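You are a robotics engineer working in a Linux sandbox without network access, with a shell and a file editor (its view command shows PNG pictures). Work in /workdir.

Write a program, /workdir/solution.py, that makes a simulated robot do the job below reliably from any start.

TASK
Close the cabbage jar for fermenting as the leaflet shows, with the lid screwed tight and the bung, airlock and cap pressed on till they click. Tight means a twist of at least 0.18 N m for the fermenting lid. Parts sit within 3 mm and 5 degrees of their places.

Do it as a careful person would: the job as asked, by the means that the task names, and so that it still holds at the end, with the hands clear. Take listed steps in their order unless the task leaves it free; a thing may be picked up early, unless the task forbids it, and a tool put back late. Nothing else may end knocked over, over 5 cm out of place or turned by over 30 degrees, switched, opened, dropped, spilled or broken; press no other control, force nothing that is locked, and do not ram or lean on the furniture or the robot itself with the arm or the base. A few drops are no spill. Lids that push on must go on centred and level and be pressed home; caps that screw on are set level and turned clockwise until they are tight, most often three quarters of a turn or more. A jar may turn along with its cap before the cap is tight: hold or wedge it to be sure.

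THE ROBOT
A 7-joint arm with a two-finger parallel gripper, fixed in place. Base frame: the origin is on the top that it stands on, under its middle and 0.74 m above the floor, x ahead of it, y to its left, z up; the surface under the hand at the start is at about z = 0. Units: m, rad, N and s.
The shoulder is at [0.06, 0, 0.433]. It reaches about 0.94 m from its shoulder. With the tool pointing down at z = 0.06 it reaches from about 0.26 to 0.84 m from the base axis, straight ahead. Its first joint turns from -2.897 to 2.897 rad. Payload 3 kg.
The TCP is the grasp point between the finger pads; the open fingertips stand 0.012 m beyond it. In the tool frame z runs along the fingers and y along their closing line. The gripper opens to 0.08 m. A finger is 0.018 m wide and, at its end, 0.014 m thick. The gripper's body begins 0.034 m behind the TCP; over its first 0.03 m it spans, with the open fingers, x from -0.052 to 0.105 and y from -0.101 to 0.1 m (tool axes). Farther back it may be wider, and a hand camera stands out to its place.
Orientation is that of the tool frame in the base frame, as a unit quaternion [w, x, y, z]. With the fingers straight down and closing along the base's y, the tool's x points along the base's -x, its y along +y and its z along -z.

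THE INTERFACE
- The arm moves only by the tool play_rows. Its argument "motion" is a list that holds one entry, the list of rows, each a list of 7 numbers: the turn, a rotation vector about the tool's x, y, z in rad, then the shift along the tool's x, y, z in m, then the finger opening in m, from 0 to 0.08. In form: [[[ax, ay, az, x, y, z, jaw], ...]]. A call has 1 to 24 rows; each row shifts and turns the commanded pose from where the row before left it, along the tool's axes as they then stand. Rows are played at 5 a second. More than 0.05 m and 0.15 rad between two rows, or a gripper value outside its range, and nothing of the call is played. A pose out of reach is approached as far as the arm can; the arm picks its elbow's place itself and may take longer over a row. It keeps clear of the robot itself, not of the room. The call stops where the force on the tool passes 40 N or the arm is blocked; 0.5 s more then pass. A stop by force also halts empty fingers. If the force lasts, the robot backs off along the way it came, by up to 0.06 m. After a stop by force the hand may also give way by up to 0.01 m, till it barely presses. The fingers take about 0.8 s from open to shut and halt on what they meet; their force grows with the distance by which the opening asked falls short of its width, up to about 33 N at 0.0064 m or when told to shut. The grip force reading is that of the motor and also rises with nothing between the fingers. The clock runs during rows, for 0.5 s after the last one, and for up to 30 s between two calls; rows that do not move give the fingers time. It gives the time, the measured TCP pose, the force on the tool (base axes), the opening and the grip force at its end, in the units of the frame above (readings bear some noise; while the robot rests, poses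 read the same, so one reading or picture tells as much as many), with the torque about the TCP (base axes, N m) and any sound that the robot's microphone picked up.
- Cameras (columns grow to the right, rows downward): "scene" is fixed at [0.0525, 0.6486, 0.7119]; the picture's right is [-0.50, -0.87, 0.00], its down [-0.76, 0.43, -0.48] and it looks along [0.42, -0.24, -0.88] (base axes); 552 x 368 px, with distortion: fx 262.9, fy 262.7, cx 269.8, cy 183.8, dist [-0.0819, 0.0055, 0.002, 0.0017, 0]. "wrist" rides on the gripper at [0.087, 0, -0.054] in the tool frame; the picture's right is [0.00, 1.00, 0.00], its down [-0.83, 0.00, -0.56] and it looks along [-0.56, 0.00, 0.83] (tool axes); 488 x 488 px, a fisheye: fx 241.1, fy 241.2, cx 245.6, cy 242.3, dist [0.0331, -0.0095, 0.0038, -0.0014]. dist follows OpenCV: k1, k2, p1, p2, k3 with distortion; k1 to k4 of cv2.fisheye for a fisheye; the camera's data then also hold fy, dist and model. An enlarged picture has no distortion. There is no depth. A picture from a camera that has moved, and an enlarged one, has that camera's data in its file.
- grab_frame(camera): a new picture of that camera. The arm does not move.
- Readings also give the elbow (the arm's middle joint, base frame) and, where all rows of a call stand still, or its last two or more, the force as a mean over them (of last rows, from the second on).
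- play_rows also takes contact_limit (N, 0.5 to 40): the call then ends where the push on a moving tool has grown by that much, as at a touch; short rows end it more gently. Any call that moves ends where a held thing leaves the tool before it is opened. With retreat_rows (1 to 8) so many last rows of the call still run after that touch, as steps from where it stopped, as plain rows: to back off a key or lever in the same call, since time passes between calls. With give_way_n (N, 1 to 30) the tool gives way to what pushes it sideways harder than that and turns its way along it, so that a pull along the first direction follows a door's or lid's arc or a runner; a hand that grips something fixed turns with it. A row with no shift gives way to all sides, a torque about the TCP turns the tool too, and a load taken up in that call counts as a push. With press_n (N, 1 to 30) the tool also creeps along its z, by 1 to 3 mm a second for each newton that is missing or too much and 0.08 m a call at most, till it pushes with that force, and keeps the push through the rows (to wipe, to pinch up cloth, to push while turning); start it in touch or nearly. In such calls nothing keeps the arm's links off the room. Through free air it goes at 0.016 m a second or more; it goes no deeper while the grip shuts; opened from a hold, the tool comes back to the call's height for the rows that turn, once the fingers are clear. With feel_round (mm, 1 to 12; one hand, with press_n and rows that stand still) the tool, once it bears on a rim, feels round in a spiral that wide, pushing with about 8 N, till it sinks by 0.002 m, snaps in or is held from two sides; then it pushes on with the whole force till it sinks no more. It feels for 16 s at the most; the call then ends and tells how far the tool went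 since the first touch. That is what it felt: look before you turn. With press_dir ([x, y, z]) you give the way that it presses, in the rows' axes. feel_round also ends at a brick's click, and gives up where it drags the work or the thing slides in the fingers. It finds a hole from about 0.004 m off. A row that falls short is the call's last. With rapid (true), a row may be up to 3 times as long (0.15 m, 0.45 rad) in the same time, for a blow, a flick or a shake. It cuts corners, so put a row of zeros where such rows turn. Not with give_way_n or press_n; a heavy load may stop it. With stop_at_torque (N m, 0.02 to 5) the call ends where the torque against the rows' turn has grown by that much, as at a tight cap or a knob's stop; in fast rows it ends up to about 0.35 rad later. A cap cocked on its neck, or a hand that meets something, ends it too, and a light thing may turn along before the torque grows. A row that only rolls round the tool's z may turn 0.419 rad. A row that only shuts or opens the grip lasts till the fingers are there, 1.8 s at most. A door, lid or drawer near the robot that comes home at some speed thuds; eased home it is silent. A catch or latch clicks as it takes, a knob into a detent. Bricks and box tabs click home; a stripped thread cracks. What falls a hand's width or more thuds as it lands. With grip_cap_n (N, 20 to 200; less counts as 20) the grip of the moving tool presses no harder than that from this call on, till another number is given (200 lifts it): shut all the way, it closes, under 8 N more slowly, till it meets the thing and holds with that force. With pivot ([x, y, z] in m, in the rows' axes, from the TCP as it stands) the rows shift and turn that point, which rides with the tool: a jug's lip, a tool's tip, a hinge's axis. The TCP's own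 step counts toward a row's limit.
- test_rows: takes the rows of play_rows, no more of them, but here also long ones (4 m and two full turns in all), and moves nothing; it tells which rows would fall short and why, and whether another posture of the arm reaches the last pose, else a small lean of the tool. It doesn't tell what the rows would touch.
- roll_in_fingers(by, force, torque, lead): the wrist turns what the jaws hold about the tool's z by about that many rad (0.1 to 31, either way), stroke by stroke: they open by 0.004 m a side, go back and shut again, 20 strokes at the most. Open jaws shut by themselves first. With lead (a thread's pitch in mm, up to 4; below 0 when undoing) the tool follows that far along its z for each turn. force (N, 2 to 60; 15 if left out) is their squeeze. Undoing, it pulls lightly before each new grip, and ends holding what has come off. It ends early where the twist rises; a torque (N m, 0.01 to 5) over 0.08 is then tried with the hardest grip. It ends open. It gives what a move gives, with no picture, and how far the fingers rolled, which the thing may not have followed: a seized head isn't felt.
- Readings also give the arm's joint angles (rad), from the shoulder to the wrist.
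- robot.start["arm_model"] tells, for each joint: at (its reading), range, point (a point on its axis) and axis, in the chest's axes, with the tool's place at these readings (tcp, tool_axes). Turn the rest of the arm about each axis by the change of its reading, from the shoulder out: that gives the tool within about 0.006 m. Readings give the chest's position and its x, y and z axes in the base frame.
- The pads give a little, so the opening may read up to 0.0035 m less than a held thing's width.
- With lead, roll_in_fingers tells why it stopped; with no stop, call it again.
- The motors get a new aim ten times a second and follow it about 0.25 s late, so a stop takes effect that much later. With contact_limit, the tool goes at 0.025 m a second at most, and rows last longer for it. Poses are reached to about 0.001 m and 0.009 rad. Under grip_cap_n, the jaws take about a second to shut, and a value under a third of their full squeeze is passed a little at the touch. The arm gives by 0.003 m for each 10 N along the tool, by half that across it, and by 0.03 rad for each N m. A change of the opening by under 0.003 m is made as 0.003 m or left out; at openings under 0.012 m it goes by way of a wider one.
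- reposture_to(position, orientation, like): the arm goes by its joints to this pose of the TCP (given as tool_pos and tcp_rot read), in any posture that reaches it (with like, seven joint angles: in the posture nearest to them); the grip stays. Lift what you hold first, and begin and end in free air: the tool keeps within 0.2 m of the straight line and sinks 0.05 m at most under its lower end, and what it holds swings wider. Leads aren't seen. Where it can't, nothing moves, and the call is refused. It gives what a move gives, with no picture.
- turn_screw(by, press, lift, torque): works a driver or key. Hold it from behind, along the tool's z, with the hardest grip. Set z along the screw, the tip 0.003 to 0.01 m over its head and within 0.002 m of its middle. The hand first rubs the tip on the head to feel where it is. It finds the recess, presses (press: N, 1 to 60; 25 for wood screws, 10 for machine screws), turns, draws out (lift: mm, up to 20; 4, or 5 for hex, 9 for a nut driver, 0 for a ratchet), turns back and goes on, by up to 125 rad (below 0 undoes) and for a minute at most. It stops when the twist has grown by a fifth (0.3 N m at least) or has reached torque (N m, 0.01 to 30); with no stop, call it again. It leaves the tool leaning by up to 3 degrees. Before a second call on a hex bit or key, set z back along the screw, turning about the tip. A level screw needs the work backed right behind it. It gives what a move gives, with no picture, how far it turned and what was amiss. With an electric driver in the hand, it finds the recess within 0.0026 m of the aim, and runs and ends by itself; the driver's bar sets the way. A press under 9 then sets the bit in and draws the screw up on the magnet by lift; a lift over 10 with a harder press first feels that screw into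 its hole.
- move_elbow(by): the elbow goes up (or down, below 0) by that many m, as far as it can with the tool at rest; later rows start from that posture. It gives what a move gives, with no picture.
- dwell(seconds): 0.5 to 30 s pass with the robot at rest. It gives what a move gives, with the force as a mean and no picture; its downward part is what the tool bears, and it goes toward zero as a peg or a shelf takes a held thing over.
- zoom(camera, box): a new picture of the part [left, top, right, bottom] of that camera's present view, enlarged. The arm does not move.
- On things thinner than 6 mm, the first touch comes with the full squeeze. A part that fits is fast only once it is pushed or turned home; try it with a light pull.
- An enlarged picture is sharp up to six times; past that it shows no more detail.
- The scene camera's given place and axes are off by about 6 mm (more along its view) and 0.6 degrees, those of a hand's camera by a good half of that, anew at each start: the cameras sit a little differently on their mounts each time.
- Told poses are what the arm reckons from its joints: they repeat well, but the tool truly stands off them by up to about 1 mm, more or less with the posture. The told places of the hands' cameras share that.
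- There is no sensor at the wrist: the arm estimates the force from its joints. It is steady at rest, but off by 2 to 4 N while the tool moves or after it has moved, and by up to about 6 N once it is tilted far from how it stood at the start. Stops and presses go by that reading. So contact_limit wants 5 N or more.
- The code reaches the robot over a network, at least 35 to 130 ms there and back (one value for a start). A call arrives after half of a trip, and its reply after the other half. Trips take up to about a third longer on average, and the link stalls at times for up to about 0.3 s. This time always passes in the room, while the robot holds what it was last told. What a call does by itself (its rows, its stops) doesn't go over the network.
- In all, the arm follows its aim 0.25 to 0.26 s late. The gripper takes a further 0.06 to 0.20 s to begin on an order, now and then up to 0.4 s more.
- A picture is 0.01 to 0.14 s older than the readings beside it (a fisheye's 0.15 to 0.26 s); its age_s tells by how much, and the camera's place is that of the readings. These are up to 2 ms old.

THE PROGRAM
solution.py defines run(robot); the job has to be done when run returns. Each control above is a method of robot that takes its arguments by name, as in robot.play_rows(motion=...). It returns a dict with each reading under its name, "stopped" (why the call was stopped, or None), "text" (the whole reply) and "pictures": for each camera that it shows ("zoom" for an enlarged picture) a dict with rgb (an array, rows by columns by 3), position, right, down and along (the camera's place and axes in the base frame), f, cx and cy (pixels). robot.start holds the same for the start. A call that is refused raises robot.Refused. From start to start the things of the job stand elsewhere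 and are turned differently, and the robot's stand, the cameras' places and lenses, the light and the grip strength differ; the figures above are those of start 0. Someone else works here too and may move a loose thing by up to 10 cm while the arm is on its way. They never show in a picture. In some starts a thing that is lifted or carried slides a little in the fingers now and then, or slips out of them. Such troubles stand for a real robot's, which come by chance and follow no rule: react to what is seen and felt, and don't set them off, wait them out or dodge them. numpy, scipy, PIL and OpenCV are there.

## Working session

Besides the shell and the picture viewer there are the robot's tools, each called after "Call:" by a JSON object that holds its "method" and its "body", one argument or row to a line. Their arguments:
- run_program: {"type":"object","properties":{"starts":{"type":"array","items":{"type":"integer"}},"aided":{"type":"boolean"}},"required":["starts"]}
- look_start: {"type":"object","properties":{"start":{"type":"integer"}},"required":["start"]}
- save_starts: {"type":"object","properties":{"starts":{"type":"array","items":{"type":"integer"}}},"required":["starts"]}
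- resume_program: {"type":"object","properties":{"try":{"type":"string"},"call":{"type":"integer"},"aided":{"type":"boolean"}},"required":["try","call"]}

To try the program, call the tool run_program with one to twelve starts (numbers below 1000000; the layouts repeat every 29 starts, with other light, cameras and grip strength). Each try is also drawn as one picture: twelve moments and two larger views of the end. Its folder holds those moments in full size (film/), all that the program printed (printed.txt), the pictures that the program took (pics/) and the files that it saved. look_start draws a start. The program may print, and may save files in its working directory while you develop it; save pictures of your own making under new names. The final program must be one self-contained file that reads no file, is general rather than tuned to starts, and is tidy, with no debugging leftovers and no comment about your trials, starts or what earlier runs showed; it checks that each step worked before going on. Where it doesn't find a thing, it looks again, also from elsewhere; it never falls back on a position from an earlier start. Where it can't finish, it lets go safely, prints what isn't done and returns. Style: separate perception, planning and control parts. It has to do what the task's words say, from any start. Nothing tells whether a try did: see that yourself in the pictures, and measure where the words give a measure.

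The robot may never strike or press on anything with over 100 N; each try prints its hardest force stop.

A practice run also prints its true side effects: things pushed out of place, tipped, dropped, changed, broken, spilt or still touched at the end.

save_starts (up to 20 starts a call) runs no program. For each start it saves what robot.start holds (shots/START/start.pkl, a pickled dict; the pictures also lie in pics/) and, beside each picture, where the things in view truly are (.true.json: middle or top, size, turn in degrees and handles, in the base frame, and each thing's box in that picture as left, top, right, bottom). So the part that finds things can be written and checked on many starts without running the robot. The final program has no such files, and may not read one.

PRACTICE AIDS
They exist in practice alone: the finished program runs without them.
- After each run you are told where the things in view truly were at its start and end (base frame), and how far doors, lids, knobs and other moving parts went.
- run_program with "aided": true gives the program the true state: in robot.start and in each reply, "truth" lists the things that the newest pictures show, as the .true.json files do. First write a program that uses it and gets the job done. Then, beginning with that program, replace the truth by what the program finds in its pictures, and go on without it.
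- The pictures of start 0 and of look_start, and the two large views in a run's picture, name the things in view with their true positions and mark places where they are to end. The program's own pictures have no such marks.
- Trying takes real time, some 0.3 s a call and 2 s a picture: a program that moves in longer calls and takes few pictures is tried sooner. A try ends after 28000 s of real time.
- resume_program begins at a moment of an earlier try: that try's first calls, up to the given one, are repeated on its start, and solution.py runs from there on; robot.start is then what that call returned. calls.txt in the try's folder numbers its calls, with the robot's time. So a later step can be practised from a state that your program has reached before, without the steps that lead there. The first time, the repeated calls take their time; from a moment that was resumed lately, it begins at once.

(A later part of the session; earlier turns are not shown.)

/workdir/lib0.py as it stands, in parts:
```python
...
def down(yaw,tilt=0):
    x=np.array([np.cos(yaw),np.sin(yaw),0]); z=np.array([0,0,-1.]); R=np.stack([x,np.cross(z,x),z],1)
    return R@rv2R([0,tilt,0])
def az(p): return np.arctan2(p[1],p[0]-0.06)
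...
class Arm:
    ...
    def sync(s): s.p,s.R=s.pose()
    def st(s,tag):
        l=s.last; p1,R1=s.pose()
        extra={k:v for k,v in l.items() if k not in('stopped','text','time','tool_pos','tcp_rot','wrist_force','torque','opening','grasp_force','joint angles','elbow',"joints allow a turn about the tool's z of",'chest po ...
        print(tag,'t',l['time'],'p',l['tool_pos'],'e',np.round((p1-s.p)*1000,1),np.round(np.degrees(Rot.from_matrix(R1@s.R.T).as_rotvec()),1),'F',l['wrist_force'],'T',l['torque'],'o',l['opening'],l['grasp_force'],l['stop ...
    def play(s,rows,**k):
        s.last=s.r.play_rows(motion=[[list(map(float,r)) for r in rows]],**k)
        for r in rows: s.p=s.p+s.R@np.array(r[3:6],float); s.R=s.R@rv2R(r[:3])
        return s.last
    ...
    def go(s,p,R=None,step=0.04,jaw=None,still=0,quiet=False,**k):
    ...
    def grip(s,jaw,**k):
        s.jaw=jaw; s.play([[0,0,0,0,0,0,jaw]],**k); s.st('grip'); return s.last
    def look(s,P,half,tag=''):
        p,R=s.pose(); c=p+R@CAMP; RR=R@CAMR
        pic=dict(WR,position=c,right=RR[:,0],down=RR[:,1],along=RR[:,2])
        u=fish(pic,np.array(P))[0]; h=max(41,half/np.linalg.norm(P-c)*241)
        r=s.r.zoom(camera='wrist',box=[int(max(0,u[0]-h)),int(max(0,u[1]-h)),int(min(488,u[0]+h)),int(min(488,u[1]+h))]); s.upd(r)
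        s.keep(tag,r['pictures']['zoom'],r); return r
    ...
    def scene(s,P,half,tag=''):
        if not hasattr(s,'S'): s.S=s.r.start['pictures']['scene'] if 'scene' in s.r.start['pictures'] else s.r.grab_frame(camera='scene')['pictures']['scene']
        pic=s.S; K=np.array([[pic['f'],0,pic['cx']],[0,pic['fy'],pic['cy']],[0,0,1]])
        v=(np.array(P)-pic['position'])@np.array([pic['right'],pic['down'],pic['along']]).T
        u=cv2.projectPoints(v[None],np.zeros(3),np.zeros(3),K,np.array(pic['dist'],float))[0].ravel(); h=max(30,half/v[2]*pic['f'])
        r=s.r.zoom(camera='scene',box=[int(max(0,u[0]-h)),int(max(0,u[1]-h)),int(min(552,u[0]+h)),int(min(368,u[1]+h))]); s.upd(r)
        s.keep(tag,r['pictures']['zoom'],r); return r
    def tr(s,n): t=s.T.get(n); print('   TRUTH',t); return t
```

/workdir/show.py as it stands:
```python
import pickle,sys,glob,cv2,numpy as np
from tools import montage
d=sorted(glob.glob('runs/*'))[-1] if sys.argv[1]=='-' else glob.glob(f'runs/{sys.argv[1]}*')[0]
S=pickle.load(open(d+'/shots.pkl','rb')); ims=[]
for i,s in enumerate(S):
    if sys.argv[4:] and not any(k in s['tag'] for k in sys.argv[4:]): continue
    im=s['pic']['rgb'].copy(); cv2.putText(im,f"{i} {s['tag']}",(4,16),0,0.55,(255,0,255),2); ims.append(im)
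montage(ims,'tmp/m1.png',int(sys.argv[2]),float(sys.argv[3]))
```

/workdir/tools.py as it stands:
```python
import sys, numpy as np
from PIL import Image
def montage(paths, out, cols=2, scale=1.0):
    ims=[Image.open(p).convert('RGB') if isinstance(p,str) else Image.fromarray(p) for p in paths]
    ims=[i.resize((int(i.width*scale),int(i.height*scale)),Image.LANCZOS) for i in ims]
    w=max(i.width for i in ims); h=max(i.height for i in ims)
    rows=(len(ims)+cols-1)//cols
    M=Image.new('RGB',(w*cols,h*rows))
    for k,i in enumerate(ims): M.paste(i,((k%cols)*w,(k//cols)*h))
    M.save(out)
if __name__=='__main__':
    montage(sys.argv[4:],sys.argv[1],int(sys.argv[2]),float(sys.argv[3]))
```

View /workdir/tmp/m1.png

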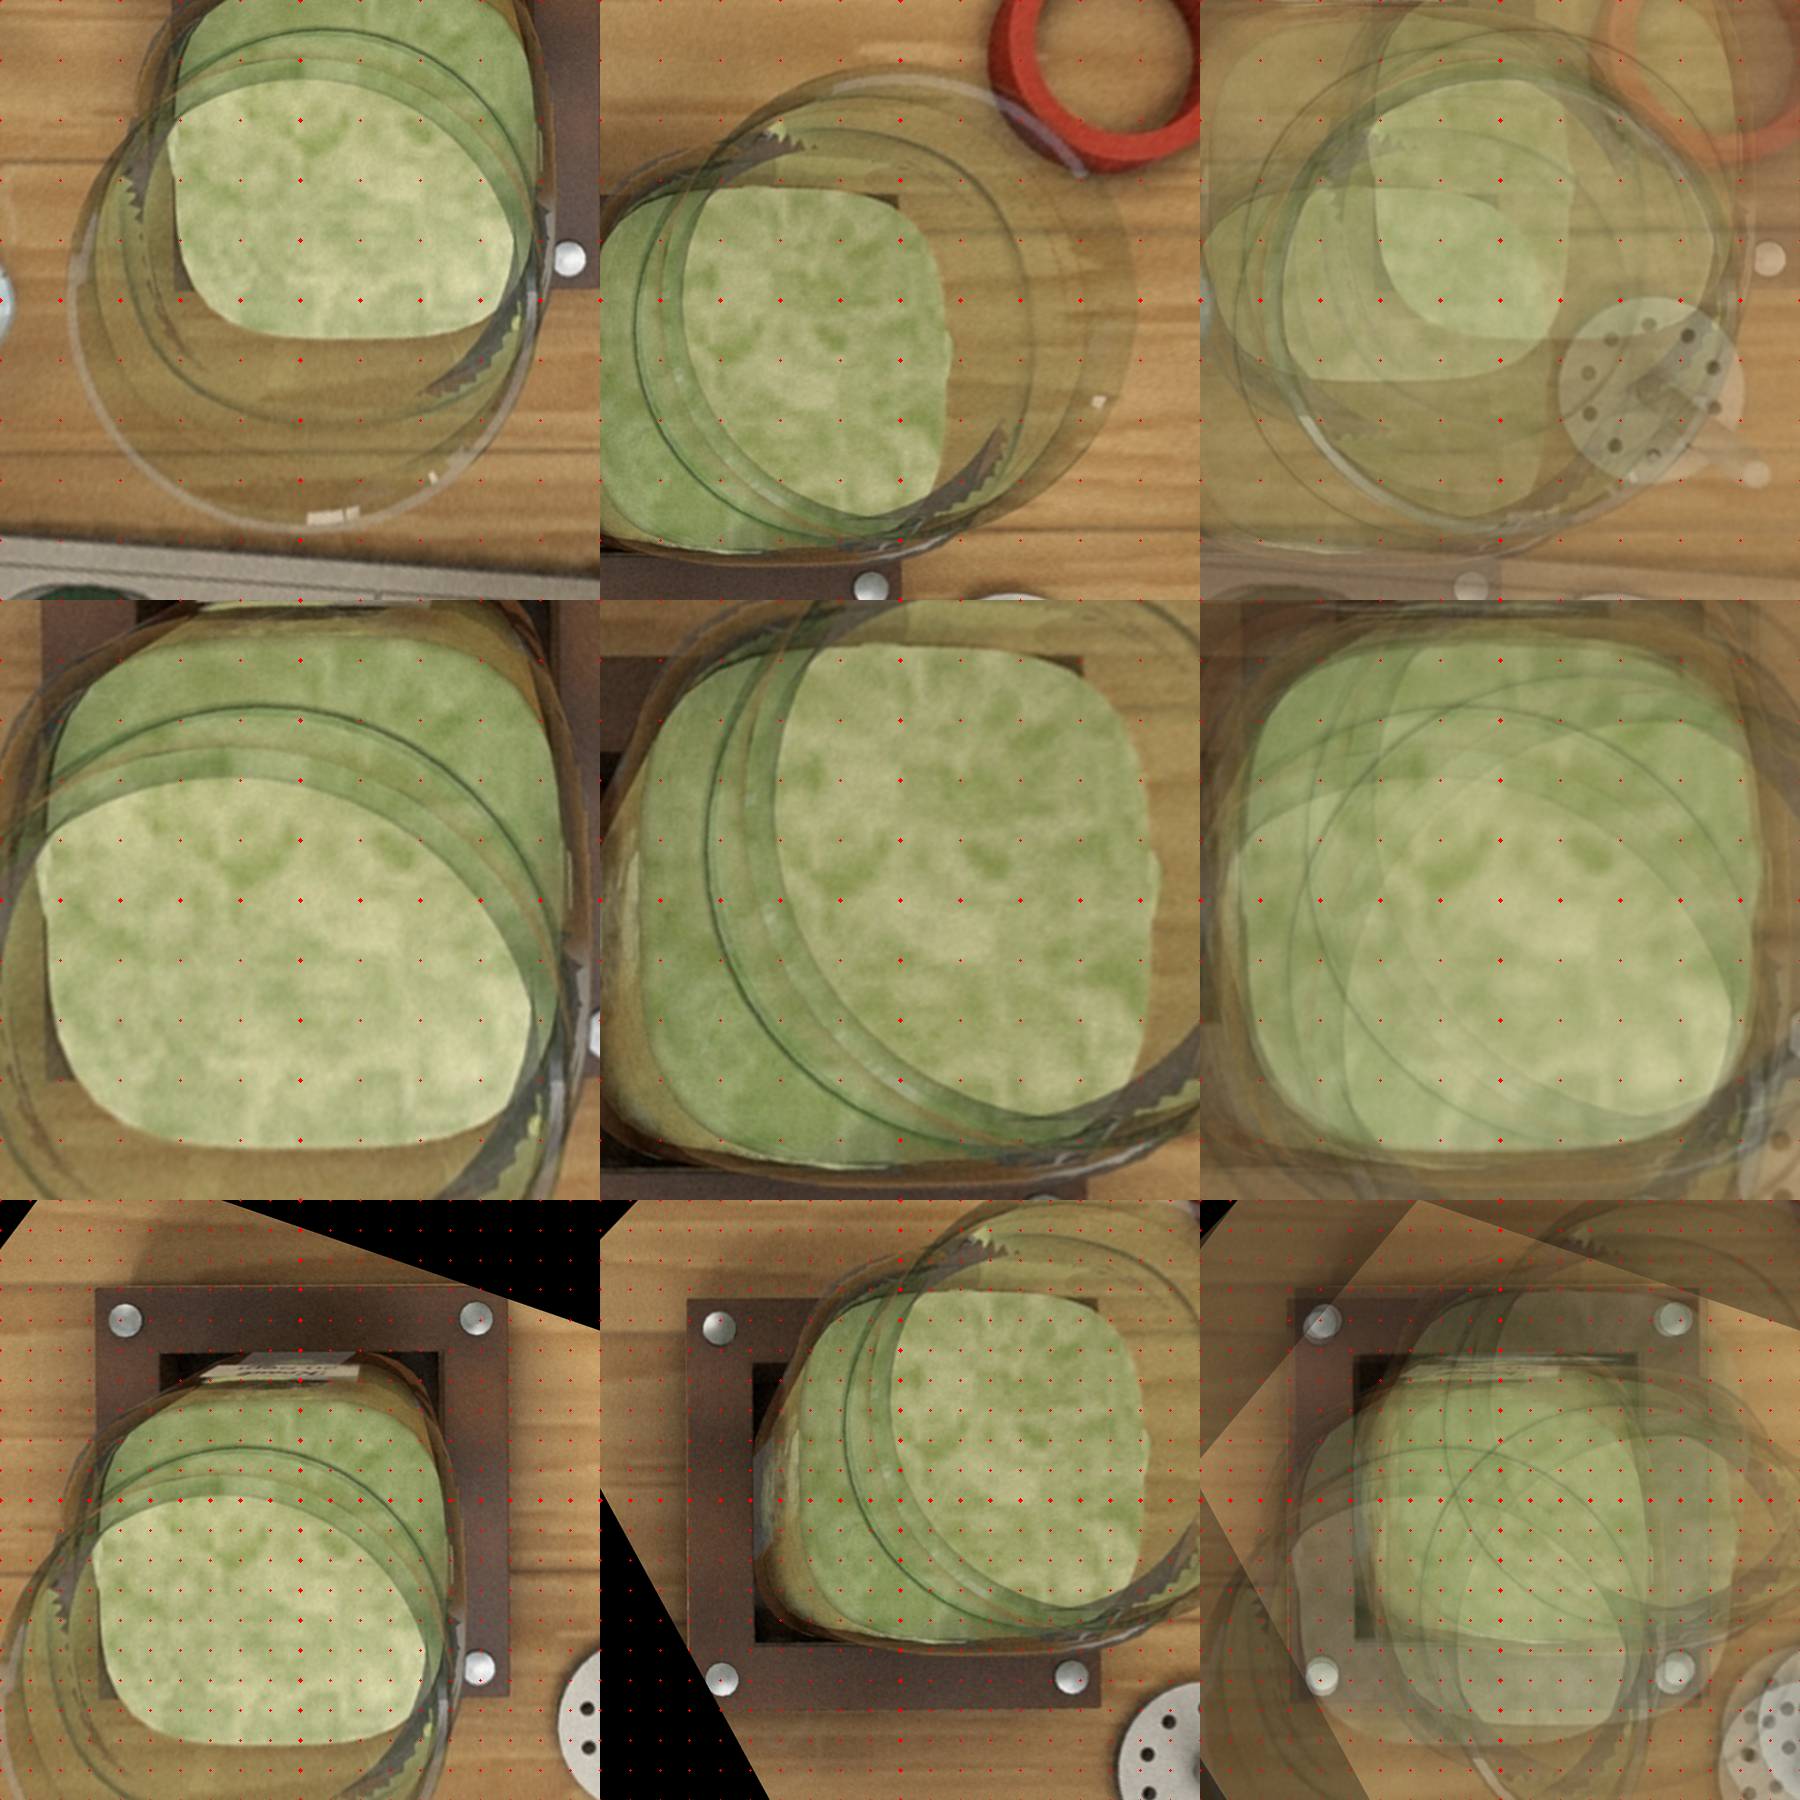

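```bash
cd /workdir; cat >> lib0.py <<'EOF'
POS={'follower disc':(0.4876,-0.3526),'rim seal':(0.5256,-0.1206),'fermenting lid':(0.6504,-0.352),'stoneware weight':(0.7777,-0.1375),'airlock cap':(-0.0683,-0.3605),'airlock bell':(0.1912,-0.2361),'rubber bung':(0.1264,-0.3639)}
J=np.array([0.36,-0.255,0]); Z=np.array([0,0,1.])
def fine(a,p,R,up=0.012):
    a.go(p+Z*(up+0.008),R,quiet=True); a.go(p+Z*up,quiet=True); a.sync(); a.go(p+Z*up/2,R,quiet=True); a.sync(); a.go(p,R,still=2)
def pick(a,n,z,jaw,close=0,off=0,yaw=0,**k):
    c=np.array([*POS[n],0]); R=down(az(c)+np.pi+yaw); g=c+R[:,1]*off
    a.go([*a.p[:2],0.32],quiet=True); a.go(g+Z*0.32,R,quiet=True,jaw=jaw)
    fine(a,g+Z*(z+0.04),R); a.go(g+Z*z,R,contact_limit=8)
    a.grip(close,**k); a.go(g+Z*0.32,quiet=True)
RJ=down(az(J)+np.pi)
EOF
sed -i "s/l\['stopped'\] or '',extra or ''/(l['stopped'] or '')[:60],{k:v for k,v in extra.items() if not k.startswith('stopped in')} or ''/" lib0.py
cat > body.py <<'EOF'
def run(robot):
    a=Arm(robot)
    pick(a,'follower disc',0.040,0.04)
    a.go(J+Z*0.32,RJ,quiet=True); fine(a,J+Z*0.205,RJ); a.look(J+Z*0.16,0.06,'disc hover')
    a.go(J+Z*0.12,RJ,contact_limit=6); a.grip(0.022); a.go(J+Z*0.21,still=2); a.look(J+Z*0.13,0.06,'disc in'); a.tr('follower disc')
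    pick(a,'stoneware weight',0.038,0.06)
    a.go(J+Z*0.32,RJ,quiet=True); fine(a,J+Z*0.205,RJ); a.look(J+Z*0.16,0.06,'weight hover')
    a.go(J+Z*0.12,RJ,contact_limit=6); a.scene(J+Z*0.15,0.06,'weight down'); a.grip(0.033); a.go(J+Z*0.21,still=2); a.look(J+Z*0.13,0.06,'weight in'); a.tr('stoneware weight')
    pick(a,'rim seal',0.016,0.03,off=0.0385)
    g=J+RJ[:,1]*0.0385
    a.go(g+Z*0.32,RJ,quiet=True); fine(a,g+Z*0.175,RJ); a.look(J+Z*0.16,0.07,'ring hover'); a.tr('rim seal')
    a.go(g+Z*0.14,RJ,contact_limit=6); a.scene(J+Z*0.15,0.06,'ring down'); a.tr('rim seal'); a.grip(0.018); a.go(g+Z*0.21,quiet=True); a.go(J+Z*0.21,still=2); a.look(J+Z*0.14,0.06,'ring on'); a.tr('rim seal')
    pick(a,'fermenting lid',0.040,0.07)
    a.go(J+Z*0.32,RJ,quiet=True); fine(a,J+Z*0.215,RJ); a.look(J+Z*0.17,0.07,'lid hover'); a.tr('fermenting lid')
    a.go(J+Z*0.16,RJ,contact_limit=6); a.scene(J+Z*0.15,0.06,'lid down'); a.tr('fermenting lid')
    print(a.last['text'])
EOF
cat lib0.py body.py > solution.py
```

```text
(no output)
```

Call:
{"method": "run_program", "body": {
  "starts": [13],
  "aided": true
}}

```text
start 13: the program ran to its end; ended at 103 s after 77 calls; force stops 0; side effects: kr lid is still touched; picture: runs/008_start13/film.png
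truly, at the start (base frame, m): follower disc middle [0.487, -0.353, 0.025], turned -88.0 degrees; stoneware weight middle [0.778, -0.138, 0.02], turned -135.0 degrees; rim seal middle [0.526, -0.121, 0.006], turned 115.0 degrees; airlock bell middle [0.191, -0.236, 0.016], turned 126.0 degrees; fermenting lid middle [0.65, -0.352, 0.021], turned 87.0 degrees; rubber bung middle [0.126, -0.364, 0.011], turned -21.0 degrees; airlock middle [0.181, -0.357, 0.017], turned -150.0 degrees; airlock cap middle [-0.069, -0.36, 0.008], turned 46.0 degrees
truly, at the end (base frame, m): follower disc middle [0.36, -0.255, 0.119], turned -86.0 degrees; stoneware weight middle [0.361, -0.254, 0.119], turned -163.0 degrees; airlock bell middle [0.191, -0.236, 0.016], turned 126.0 degrees; fermenting lid middle [0.36, -0.255, 0.158], turned 74.0 degrees; rubber bung middle [0.126, -0.364, 0.011], turned -21.0 degrees; airlock middle [0.181, -0.357, 0.017], turned -150.0 degrees; airlock cap middle [-0.069, -0.36, 0.008], turned 46.0 degrees; cabbage jar middle [0.36, -0.255, 0.079], turned -180.0 degrees; leaflet middle [0.346, -0.537, 0.133], turned 175.0 degrees; drying block middle [0.03, -0.24, 0.011], turned -180.0 degrees
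.5 21.6] [-0.1  0.   0. ] F [-1.1, 0.6, -1.1] T [-0.02, -0.18, -0.18] o 0.0087 43.3 stopped in row 1: the force on the tool changed by as much a 
   TRUTH {'name': 'rim seal', 'centre': [0.361, -0.255, 0.152], 'size': [0.086, 0.086, 0.011], 'yaw': 88.0, 'tilt': 1, 'foot_top_z': [0.146, 0.158]}
grip t 77.6 p [0.3853, -0.2252, 0.1621] e [0.  0.  0.5] [0.  0.  0.1] F [-0.2, -0.1, -1.0] T [0.08, -0.03, -0.2] o 0.0179 0.0  {'mean force': [-0.51, 0.14, -0.94]}
go t 79.8 p [0.3598, -0.2552, 0.2109] e [-0.2 -0.2  0.9] [0.  0.  0.1] F [2.1, -0.1, 0.0] T [-0.13, 0.29, 0.04] o 0.0179 0.1  {'mean force': [1.48, -0.4, -0.31]}
   TRUTH {'name': 'rim seal', 'centre': [0.361, -0.255, 0.146], 'size': [0.086, 0.086, 0.011], 'yaw': 88.0, 'tilt': 0, 'foot_top_z': [0.14, 0.151]}
go t 87.9 p [0.6498, -0.3523, 0.0793] e [-0.6 -0.3 -0.7] [-0.2 -0.2  0.1] F [-1.4, 1.3, -3.4] T [-0.33, -0.13, -0.01] o 0.0703 0.0  {'mean force': [-1.07, 1.36, -3.26]}
go t 90.1 p [0.6501, -0.352, 0.0398] e [-0.3  0.  -0.2] [-0.2 -0.2  0.1] F [-0.1, 0.4, -1.8] T [-0.18, 0.01, -0.06] o 0.0703 0.1  
grip t 91.7 p [0.65, -0.3522, 0.0396] e [-0.4 -0.2 -0.4] [-0.2  0.3 -0. ] F [-0.5, 0.9, -1.2] T [-0.26, -0.07, 0.05] o 0.0445 43.0  {'mean force': [-0.3, 0.82, -1.36]}
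go t 100.0 p [0.36, -0.2554, 0.2151] e [ 0.  -0.4  0.1] [-0.1  0.   0. ] F [0.9, 0.8, -1.1] T [-0.25, 0.07, -0.05] o 0.0441 42.3  {'mean force': [0.85, 0.82, -1.16]}
   TRUTH {'name': 'fermenting lid', 'centre': [0.36, -0.256, 0.196], 'size': [0.095, 0.095, 0.042], 'yaw': 74.0, 'tilt': 0, 'foot_top_z': [0.175, 0.217]}
go t 102.6 p [0.3602, -0.2544, 0.1772] e [ 0.2  0.6 17.2] [-0.1 -0.1  0. ] F [-0.8, -0.8, -2.1] T [-0.04, -0.11, -0.02] o 0.0441 42.1 stopped in row 2: the force on the tool changed by as much a 
   TRUTH {'name': 'fermenting lid', 'centre': [0.36, -0.255, 0.158], 'size': [0.095, 0.095, 0.042], 'yaw': 74.0, 'tilt': 0, 'foot_top_z': [0.137, 0.179]}
time: 102.6
tool_pos: [0.3602, -0.2544, 0.1772]
tcp_rot: [0.001, 0.345, 0.939, -0.001]
wrist_force: [-0.8, -0.8, -2.1]
torque: [-0.04, -0.11, -0.02]
opening: 0.0441
grasp_force: 42.1
joint angles: [-0.098, 0.173, -0.532, 2.728, 0.321, 0.276, -0.229]
elbow: [0.1798, -0.0541, 0.7319]
joints allow a turn about the tool's z of: [2.793, -3.665]
chest position: [0.0001, 0.0, 0.4329]
chest axes: [[1.0, 0.0, 0.0], [0.0, 1.0, 0.0], [0.0, 0.0, 1.0]]
stopped in row 2: the force on the tool changed by as much as was asked; the commanded pose now lies on the row's line, as far along as the tool got
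```

```bash
cd /workdir; d=$(ls -d runs/* | tail -1); cut -c1-220 $d/printed.txt | head -28; tail -2 $d/calls.txt; python3 show.py - 4 0.9
```

```text
go t 8.4 p [0.4879, -0.3532, 0.0799] e [ 0.3 -0.6 -0.1] [ 0.   0.1 -0. ] F [0.8, -1.2, -0.2] T [0.11, 0.05, -0.07] o 0.0399 0.0  {'mean force': [0.77, -1.2, -0.33]}
go t 10.6 p [0.4881, -0.3526, 0.0395] e [ 0.5  0.  -0.5] [ 0.   0.1 -0. ] F [1.0, -0.6, -2.1] T [-0.03, 0.11, -0.02] o 0.0399 0.1  
grip t 11.8 p [0.4879, -0.3524, 0.0392] e [ 0.3  0.2 -0.8] [ 0.   0.1 -0. ] F [0.2, 0.1, -2.1] T [-0.1, 0.01, -0.06] o 0.0118 42.9  {'mean force': [0.19, 0.05, -2.08]}
go t 19.4 p [0.3593, -0.2549, 0.2052] e [-0.7  0.1  0.2] [-0.1 -0.1 -0.2] F [1.5, 0.2, -1.4] T [-0.19, 0.16, -0.08] o 0.0118 42.8  {'mean force': [1.5, 0.1, -1.62]}
go t 23.3 p [0.3597, -0.2548, 0.1345] e [-0.3  0.2 14.5] [-0.1  0.  -0.2] F [0.5, 0.2, -0.8] T [-0.16, -0.01, -0.06] o 0.0118 42.7 stopped in row 3: the force on the tool changed by as much a 
grip t 24.3 p [0.3598, -0.2548, 0.1343] e [ 0.1  0.  -0.2] [0. 0. 0.] F [-0.1, -0.4, -0.6] T [-0.14, -0.07, -0.12] o 0.0217 0.1  {'mean force': [-0.08, -0.44, -0.46]}
go t 25.7 p [0.3597, -0.2559, 0.2095] e [-0.3 -0.9 -0.5] [0. 0. 0.] F [0.8, -0.6, -1.7] T [0.09, 0.07, -0.13] o 0.0217 0.0  {'mean force': [0.5, -0.4, -1.46]}
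   TRUTH {'name': 'follower disc', 'centre': [0.359, -0.255, 0.12], 'size': [0.068, 0.068, 0.049], 'yaw': -87.0, 'tilt': 0, 'foot_top_z': [0.095, 0.144]}
go t 34.6 p [0.7776, -0.1379, 0.0784] e [-0.1 -0.4  0.4] [-0.1  0.   0.3] F [2.0, 0.6, -0.4] T [-0.2, 0.25, -0.1] o 0.0597 0.0  {'mean force': [1.45, 0.49, -1.07]}
go t 36.8 p [0.7773, -0.1374, 0.0382] e [-0.4  0.1  0.2] [-0.1  0.   0.2] F [0.5, -1.4, -1.2] T [0.05, 0.07, 0.05] o 0.0597 0.1  
grip t 37.9 p [0.7773, -0.1373, 0.038] e [-0.4  0.2  0. ] [-0.  -0.   0.2] F [0.7, -1.5, -1.4] T [0.11, 0.04, 0.04] o 0.0274 43.4  {'mean force': [0.65, -1.44, -1.26]}
go t 40.1 p [0.7764, -0.1362, 0.3192] e [-1.3  1.3 -0.8] [-0.2  0.1  0.3] F [0.4, -0.9, -3.6] T [-0.21, -0.12, -0.08] o 0.0274 42.8  
go t 46.9 p [0.3604, -0.2546, 0.2054] e [0.4 0.4 0.4] [-0.1  0.3  0.1] F [1.4, 0.4, -2.0] T [-0.08, 0.21, -0.11] o 0.0274 43.0  {'mean force': [1.44, 0.37, -2.37]}
go t 50.7 p [0.3595, -0.255, 0.1372] e [-0.5  0.  17.2] [-0.1  0.3  0.1] F [-0.6, -1.3, -3.7] T [0.02, -0.1, -0.09] o 0.0274 42.1 stopped in row 3: the force on the tool changed by as much a 
grip t 51.8 p [0.36, -0.2548, 0.1372] e [0.5 0.2 0. ] [0. 0. 0.] F [-0.7, -0.4, -2.2] T [-0.05, -0.02, -0.01] o 0.0308 0.0  {'mean force': [-0.26, -0.43, -2.1]}
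go t 53.2 p [0.36, -0.2558, 0.2095] e [-0.  -0.8 -0.5] [0. 0. 0.] F [0.6, -0.6, -1.5] T [-0.07, 0.01, -0.07] o 0.0338 0.1  {'mean force': [0.4, -0.03, -1.58]}
   TRUTH {'name': 'stoneware weight', 'centre': [0.361, -0.254, 0.119], 'size': [0.064, 0.064, 0.04], 'yaw': -163.0, 'tilt': 0, 'foot_top_z': [0.099, 0.139]}
go t 62.6 p [0.5351, -0.083, 0.0555] e [-0.2  0.3 -0.5] [ 0.3 -0.2  0. ] F [0.5, 0.6, -1.0] T [-0.1, -0.1, -0.13] o 0.03 0.0  {'mean force': [0.3, 0.44, -0.99]}
go t 64.8 p [0.5342, -0.0832, 0.0151] e [-1.1  0.1 -0.9] [ 0.3 -0.   0. ] F [1.1, -0.6, -1.1] T [-0.06, 0.12, -0.07] o 0.03 0.0  
grip t 66.0 p [0.5341, -0.0832, 0.0151] e [-1.2  0.1 -0.9] [ 0.3 -0.   0. ] F [1.2, -0.6, -1.3] T [-0.07, 0.12, -0.06] o 0.0087 43.3  {'mean force': [1.1, -0.64, -1.29]}
go t 74.5 p [0.3848, -0.2251, 0.1754] e [-0.1  0.6  0.4] [-0.1  0.   0.1] F [1.4, -0.5, -2.8] T [-0.05, 0.06, -0.12] o 0.0087 43.6  {'mean force': [1.21, -0.55, -2.67]}
   TRUTH {'name': 'rim seal', 'centre': [0.361, -0.255, 0.166], 'size': [0.086, 0.086, 0.011], 'yaw': 88.0, 'tilt': 0, 'foot_top_z': [0.16, 0.172]}
go t 76.0 p [0.3853, -0.2252, 0.1616] e [ 0.4  0.5 21.6] [-0.1  0.   0. ] F [-1.1, 0.6, -1.1] T [-0.02, -0.18, -0.18] o 0.0087 43.3 stopped in row 1: the force on the tool changed by as much a 
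   TRUTH {'name': 'rim seal', 'centre': [0.361, -0.255, 0.152], 'size': [0.086, 0.086, 0.011], 'yaw': 88.0, 'tilt': 1, 'foot_top_z': [0.146, 0.158]}
grip t 77.6 p [0.3853, -0.2252, 0.1621] e [0.  0.  0.5] [0.  0.  0.1] F [-0.2, -0.1, -1.0] T [0.08, -0.03, -0.2] o 0.0179 0.0  {'mean force': [-0.51, 0.14, -0.94]}
go t 79.8 p [0.3598, -0.2552, 0.2109] e [-0.2 -0.2  0.9] [0.  0.  0.1] F [2.1, -0.1, 0.0] T [-0.13, 0.29, 0.04] o 0.0179 0.1  {'mean force': [1.48, -0.4, -0.31]}
   TRUTH {'name': 'rim seal', 'centre': [0.361, -0.255, 0.146], 'size': [0.086, 0.086, 0.011], 'yaw': 88.0, 'tilt': 0, 'foot_top_z': [0.14, 0.151]}
go t 87.9 p [0.6498, -0.3523, 0.0793] e [-0.6 -0.3 -0.7] [-0.2 -0.2  0.1] F [-1.4, 1.3, -3.4] T [-0.33, -0.13, -0.01] o 0.0703 0.0  {'mean force': [-1.07, 1.36, -3.26]}
76 102.6 s play_rows
77 102.6 s zoom
```

View /workdir/tmp/m1.png

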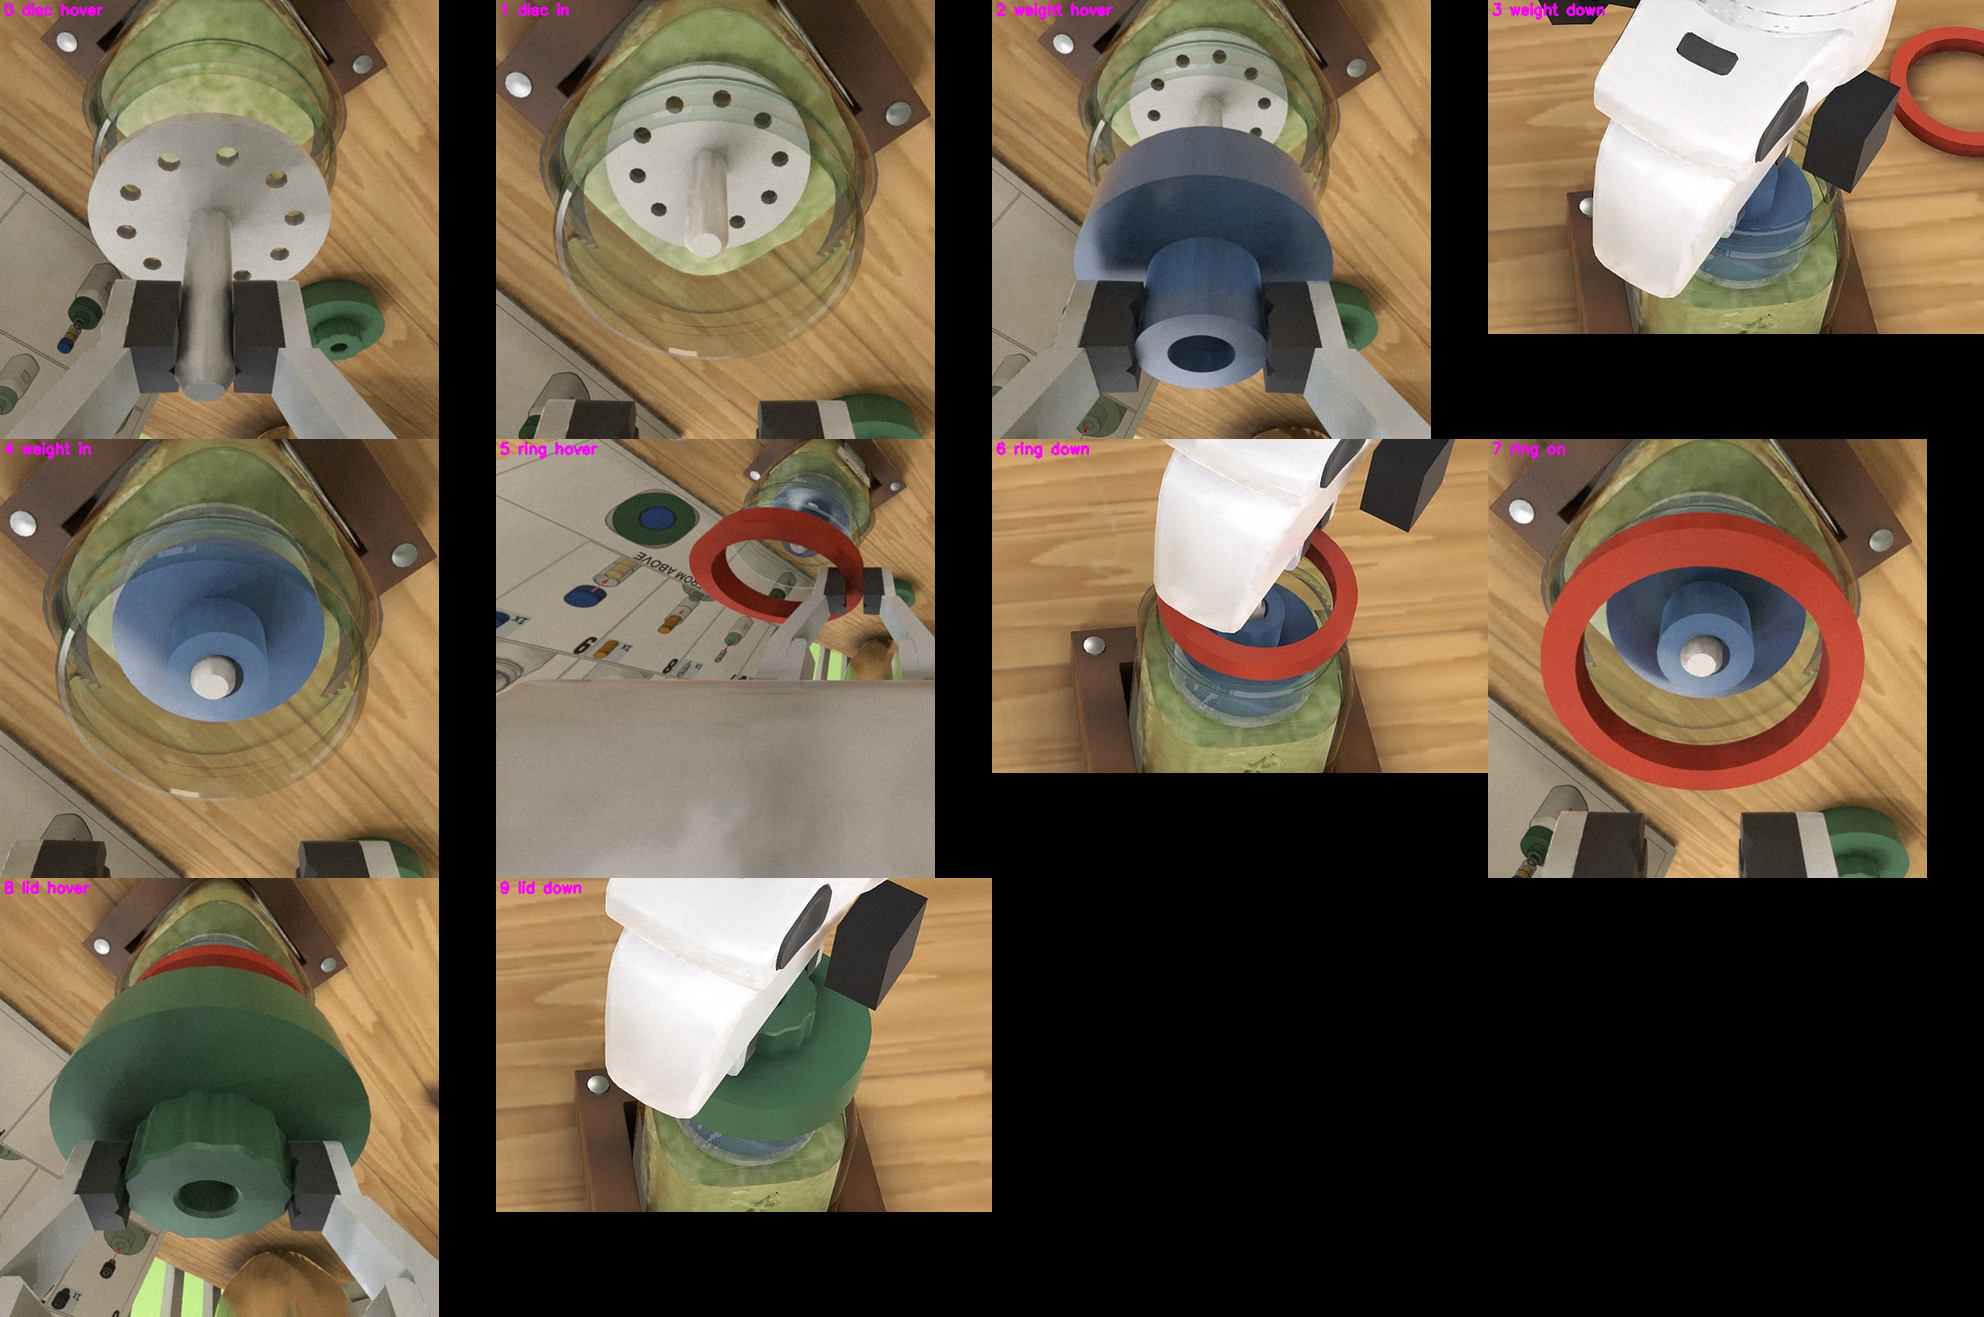

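```bash
cd /workdir; cat > body.py <<'EOF'
def run(robot):
    a=Arm(robot); a.jaw=0
    for k in range(3):
        for i in range(5):
            a.play([[0,0,0.1,0,0,0,0]]*5,press_n=6,stop_at_torque=0.4); a.st('turn'); a.sync(); print('  q7',a.last['joint angles'][6])
            if a.last['stopped']: print(a.last['text'].split('\n')[-1]); break
        if a.last['stopped']: break
        a.grip(0.06); a.play([[0,0,-0.4,0,0,0,0.06]]*6); a.st('back'); a.sync(); a.grip(0)
    a.scene(J+Z*0.15,0.06,'lid down'); a.tr('fermenting lid'); a.tr('cabbage jar')
    a.play([[0,0,0,0,0,0,0]]*3); a.st('still')
    for i in range(3):
        a.play([[0,0,0.03,0,0,0,0]]*6,stop_at_torque=0.4); a.st('more'); a.sync(); print('  q7',a.last['joint angles'][6])
    a.grip(0.06); a.go(a.p+Z*0.06,still=2); a.look(J+Z*0.16,0.07,'lid on'); a.tr('fermenting lid'); a.tr('cabbage jar')
EOF
cat lib0.py body.py > solution.py
```

```text
(no output)
```

Call:
{"method": "resume_program", "body": {
  "try": "008_start13",
  "call": 77,
  "aided": true
}}

```text
start 13: the program ran to its end; ended at 152 s after 33 calls; force stops 0; side effects: none; picture: runs/009_start13/film.png
truly, at the start (base frame, m): follower disc middle [0.487, -0.353, 0.025], turned -88.0 degrees; stoneware weight middle [0.778, -0.138, 0.02], turned -135.0 degrees; rim seal middle [0.526, -0.121, 0.006], turned 115.0 degrees; airlock bell middle [0.191, -0.236, 0.016], turned 126.0 degrees; fermenting lid middle [0.65, -0.352, 0.021], turned 87.0 degrees; rubber bung middle [0.126, -0.364, 0.011], turned -21.0 degrees; airlock middle [0.181, -0.357, 0.017], turned -150.0 degrees; airlock cap middle [-0.069, -0.36, 0.008], turned 46.0 degrees
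truly, at the end (base frame, m): follower disc middle [0.36, -0.255, 0.119], turned -86.0 degrees; stoneware weight middle [0.361, -0.254, 0.119], turned -163.0 degrees; airlock bell middle [0.191, -0.236, 0.016], turned 126.0 degrees; fermenting lid middle [0.36, -0.255, 0.152], turned -17.0 degrees; rubber bung middle [0.126, -0.364, 0.011], turned -21.0 degrees; airlock middle [0.181, -0.357, 0.017], turned -150.0 degrees; airlock cap middle [-0.069, -0.36, 0.008], turned 46.0 degrees; cabbage jar middle [0.36, -0.255, 0.079], turned 180.0 degrees; leaflet middle [0.346, -0.537, 0.133], turned 175.0 degrees; drying block middle [0.03, -0.24, 0.011], turned -180.0 degrees
9] T [-0.16, -0.02, -0.02] o 0.0437 42.7  
  q7 0.805
turn t 134.1 p [0.3602, -0.2547, 0.1699] e [-0.2  0.1 -0.4] [-0.1 -0.1 -0. ] F [-1.7, -0.5, 4.4] T [-0.18, 0.04, -0.17] o 0.0437 42.5  
  q7 1.244
turn t 136.1 p [0.3602, -0.2547, 0.1696] e [ 0.   0.  -0.3] [-0.   0.1  0.2] F [0.3, 3.0, 4.2] T [-0.28, 0.07, -0.08] o 0.0437 43.3  
  q7 1.677
turn t 137.7 p [0.3602, -0.2545, 0.1692] e [ 0.   0.2 -0.4] [ 0.   0.  -0.1] F [0.8, 1.7, 0.5] T [-0.21, 0.2, 0.05] o 0.0437 42.8  
  q7 2.096
grip t 138.7 p [0.3601, -0.2548, 0.1682] e [-0.1 -0.3 -1. ] [0. 0. 0.] F [0.7, -0.6, -0.7] T [-0.07, 0.05, 0.02] o 0.0597 0.1  {'mean force': [0.61, 0.02, 0.41]}
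back t 140.5 p [0.3606, -0.2545, 0.1684] e [ 0.4  0.  -0.8] [0.  0.3 0.2] F [1.7, 0.2, -2.5] T [-0.22, 0.09, -0.27] o 0.0597 0.1  
grip t 142.2 p [0.3606, -0.2546, 0.1683] e [ 0.  -0.1 -0.1] [-0.  -0.  -0.3] F [1.3, -0.3, -1.9] T [-0.12, 0.08, -0.32] o 0.0433 42.7  {'mean force': [1.34, -0.13, -1.99]}
   TRUTH {'name': 'fermenting lid', 'centre': [0.36, -0.255, 0.153], 'size': [0.095, 0.095, 0.042], 'yaw': 14.0, 'tilt': 0, 'foot_top_z': [0.132, 0.174]}
   TRUTH {'name': 'cabbage jar', 'centre': [0.36, -0.255, 0.079], 'size': [0.094, 0.094, 0.138], 'yaw': 180.0, 'tilt': 0, 'foot_top_z': [0.01, 0.148]}
still t 143.5 p [0.3606, -0.2546, 0.1683] e [ 0.  -0.1 -0.1] [-0.  -0.  -0.3] F [1.2, -0.2, -2.1] T [-0.08, 0.04, -0.31] o 0.0433 42.4  {'mean force': [1.34, -0.21, -1.96]}
more t 145.7 p [0.3606, -0.2546, 0.1682] e [ 0.  -0.1 -0.2] [ 0.  -0.  -0.1] F [-0.5, -0.2, 0.3] T [0.05, -0.08, -0.19] o 0.0433 42.8  
  q7 0.157
more t 147.5 p [0.3605, -0.2546, 0.168] e [-0.1  0.  -0.2] [ 0.  -0.  -0.1] F [-0.7, -1.2, -1.6] T [0.09, 0.01, -0.01] o 0.0433 43.1  
  q7 0.318
more t 149.2 p [0.3605, -0.2546, 0.1679] e [ 0.   0.  -0.1] [ 0.  -0.   0.2] F [-0.1, 1.1, -0.1] T [-0.26, 0.07, -0.05] o 0.0433 42.5  
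  q7 0.471
grip t 150.2 p [0.3605, -0.2547, 0.1679] e [ 0.  -0.1  0. ] [0. 0. 0.] F [0.2, 1.3, -0.3] T [-0.23, 0.03, -0.05] o 0.0604 0.2  {'mean force': [0.2, 1.3, -0.27]}
go t 151.6 p [0.3606, -0.2549, 0.2278] e [ 0.1 -0.3 -0.1] [0. 0. 0.] F [0.3, 1.0, -1.7] T [-0.11, -0.01, -0.23] o 0.0604 0.1  {'mean force': [0.3, 0.78, -1.21]}
   TRUTH {'name': 'fermenting lid', 'centre': [0.36, -0.255, 0.152], 'size': [0.095, 0.095, 0.042], 'yaw': -17.0, 'tilt': 0, 'foot_top_z': [0.131, 0.173]}
   TRUTH {'name': 'cabbage jar', 'centre': [0.36, -0.255, 0.079], 'size': [0.094, 0.094, 0.138], 'yaw': 180.0, 'tilt': 0, 'foot_top_z': [0.01, 0.148]}
```

```bash
cd /workdir; d=$(ls -d runs/* | tail -1); cut -c1-170 $d/printed.txt | grep -v q7 | head -20; tail -2 $d/calls.txt
cat > body.py <<'EOF'
def run(robot):
    a=Arm(robot); a.jaw=0.06
    a.play([[0,0,-0.4,0,0,0,0.06]]*6); a.sync()
    a.go(np.array([0.3603,-0.2548,0.168]),contact_limit=8); a.grip(0)
    for k in range(3):
        for i in range(5):
            a.play([[0,0,0.07,0,0,0,0]]*8,stop_at_torque=0.4); a.st('turn'); a.sync()
            if a.last['stopped']: print(a.last['text'].split('\n')[-1]); break
        if a.last['stopped']: break
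        a.grip(0.06); a.play([[0,0,-0.4,0,0,0,0.06]]*7); a.st('back'); a.sync(); a.grip(0)
    a.scene(J+Z*0.15,0.06,'lid down'); a.tr('fermenting lid'); a.tr('cabbage jar')
    a.play([[0,0,0,0,0,0,0]]*3); a.st('still')
    for i in range(2):
        a.play([[0,0,0.02,0,0,0,0]]*8,stop_at_torque=0.3); a.st('more'); a.sync()
    a.grip(0.06); a.go(a.p+Z*0.06,still=2); a.look(J+Z*0.16,0.07,'lid on'); a.tr('fermenting lid'); a.tr('cabbage jar')
EOF
cat lib0.py body.py > solution.py
```

```text
turn t 104.2 p [0.3604, -0.2544, 0.1768] e [ 0.   0.  -0.4] [ 0.   0.  -0.1] F [-1.1, 1.0, 7.5] T [-0.09, 0.07, -0.08] o 0.0441 42.1  
turn t 105.8 p [0.3605, -0.2544, 0.1764] e [ 0.1  0.  -0.4] [ 0.1  0.1 -0.2] F [0.0, 1.8, 2.9] T [-0.21, 0.17, -0.12] o 0.0441 42.4  
turn t 107.4 p [0.3605, -0.2544, 0.176] e [ 0.   0.  -0.4] [ 0.1 -0.1  0. ] F [-0.5, -0.2, 3.0] T [-0.07, 0.05, -0.17] o 0.0441 42.1  
turn t 109.0 p [0.3605, -0.2544, 0.1756] e [ 0.   0.  -0.4] [ 0.  -0.   0.1] F [-1.5, 0.9, 4.6] T [-0.15, 0.03, 0.0] o 0.0441 41.9  
turn t 110.5 p [0.3605, -0.2545, 0.1752] e [ 0.  -0.1 -0.4] [ 0.  -0.  -0.1] F [-1.1, 1.5, 6.7] T [-0.02, -0.06, -0.17] o 0.0441 42.1  
grip t 112.4 p [0.3605, -0.2544, 0.1752] e [0.  0.1 0. ] [ 0.  -0.   0.1] F [-0.2, -0.5, -2.6] T [-0.01, -0.16, -0.2] o 0.06 0.1  {'mean force': [-0.24, -0.45, -2.53]}
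back t 114.2 p [0.3608, -0.2545, 0.1739] e [ 0.3  0.  -1.3] [-0.1  0.3  0.4] F [-0.8, -0.9, -1.5] T [-0.01, -0.1, 0.06] o 0.06 0.0  
grip t 115.8 p [0.3606, -0.2546, 0.1738] e [-0.2 -0.1 -0.1] [-0.  -0.  -0.3] F [0.0, -1.3, -1.6] T [0.01, -0.09, 0.03] o 0.0441 42.5  {'mean force': [-0.22, -1.29, -1.61]
turn t 117.4 p [0.3605, -0.2547, 0.1734] e [-0.3 -0.2 -0.5] [ 0.2 -0.1 -0.1] F [-1.1, 2.2, 6.2] T [-0.13, 0.06, -0.15] o 0.0441 43.1  
turn t 119.0 p [0.3603, -0.2548, 0.1729] e [-0.2 -0.1 -0.5] [ 0.  -0.  -0.2] F [-1.3, 2.2, 5.4] T [-0.12, 0.1, -0.01] o 0.0441 42.8  
turn t 120.6 p [0.3602, -0.2548, 0.1725] e [-0.1  0.  -0.4] [ 0.1 -0.2  0.1] F [-2.1, 1.7, 7.1] T [-0.14, 0.05, -0.02] o 0.0441 42.6  
turn t 122.3 p [0.3602, -0.2547, 0.1722] e [ 0.   0.1 -0.3] [-0.   0.1 -0.1] F [0.2, 0.1, 3.1] T [-0.11, 0.16, 0.01] o 0.0441 43.3  
turn t 123.9 p [0.3602, -0.2545, 0.1718] e [ 0.   0.2 -0.4] [ 0.  -0.1  0.1] F [0.3, 2.2, 2.8] T [-0.34, 0.04, -0.07] o 0.0441 42.7  
grip t 125.5 p [0.3602, -0.2545, 0.1717] e [ 0.   0.  -0.1] [-0.  -0.   0.1] F [1.0, 0.8, -1.6] T [-0.34, 0.02, -0.06] o 0.06 0.1  {'mean force': [1.02, 0.93, -1.42]}
back t 127.3 p [0.3608, -0.2549, 0.1711] e [ 0.6 -0.4 -0.7] [0.2 0.2 0.2] F [1.1, 0.2, -1.9] T [-0.1, 0.09, -0.08] o 0.06 0.0  
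grip t 129.0 p [0.3607, -0.2549, 0.1711] e [-0.1  0.   0. ] [ 0.   0.1 -0.1] F [1.2, -0.1, -1.3] T [-0.04, 0.13, -0.09] o 0.0437 42.5  {'mean force': [1.2, -0.07, -1.44]}
turn t 130.6 p [0.3605, -0.255, 0.1706] e [-0.3 -0.1 -0.5] [-0.1 -0.1 -0.4] F [-1.7, 1.5, 6.6] T [-0.15, 0.04, -0.15] o 0.0437 42.4  
turn t 132.6 p [0.3604, -0.2548, 0.1703] e [-0.1  0.2 -0.3] [-0.2 -0.1  0. ] F [-2.6, 2.5, 5.9] T [-0.16, -0.02, -0.02] o 0.0437 42.7  
turn t 134.1 p [0.3602, -0.2547, 0.1699] e [-0.2  0.1 -0.4] [-0.1 -0.1 -0. ] F [-1.7, -0.5, 4.4] T [-0.18, 0.04, -0.17] o 0.0437 42.5  
turn t 136.1 p [0.3602, -0.2547, 0.1696] e [ 0.   0.  -0.3] [-0.   0.1  0.2] F [0.3, 3.0, 4.2] T [-0.28, 0.07, -0.08] o 0.0437 43.3  
109 151.6 s play_rows
110 151.7 s zoom
```

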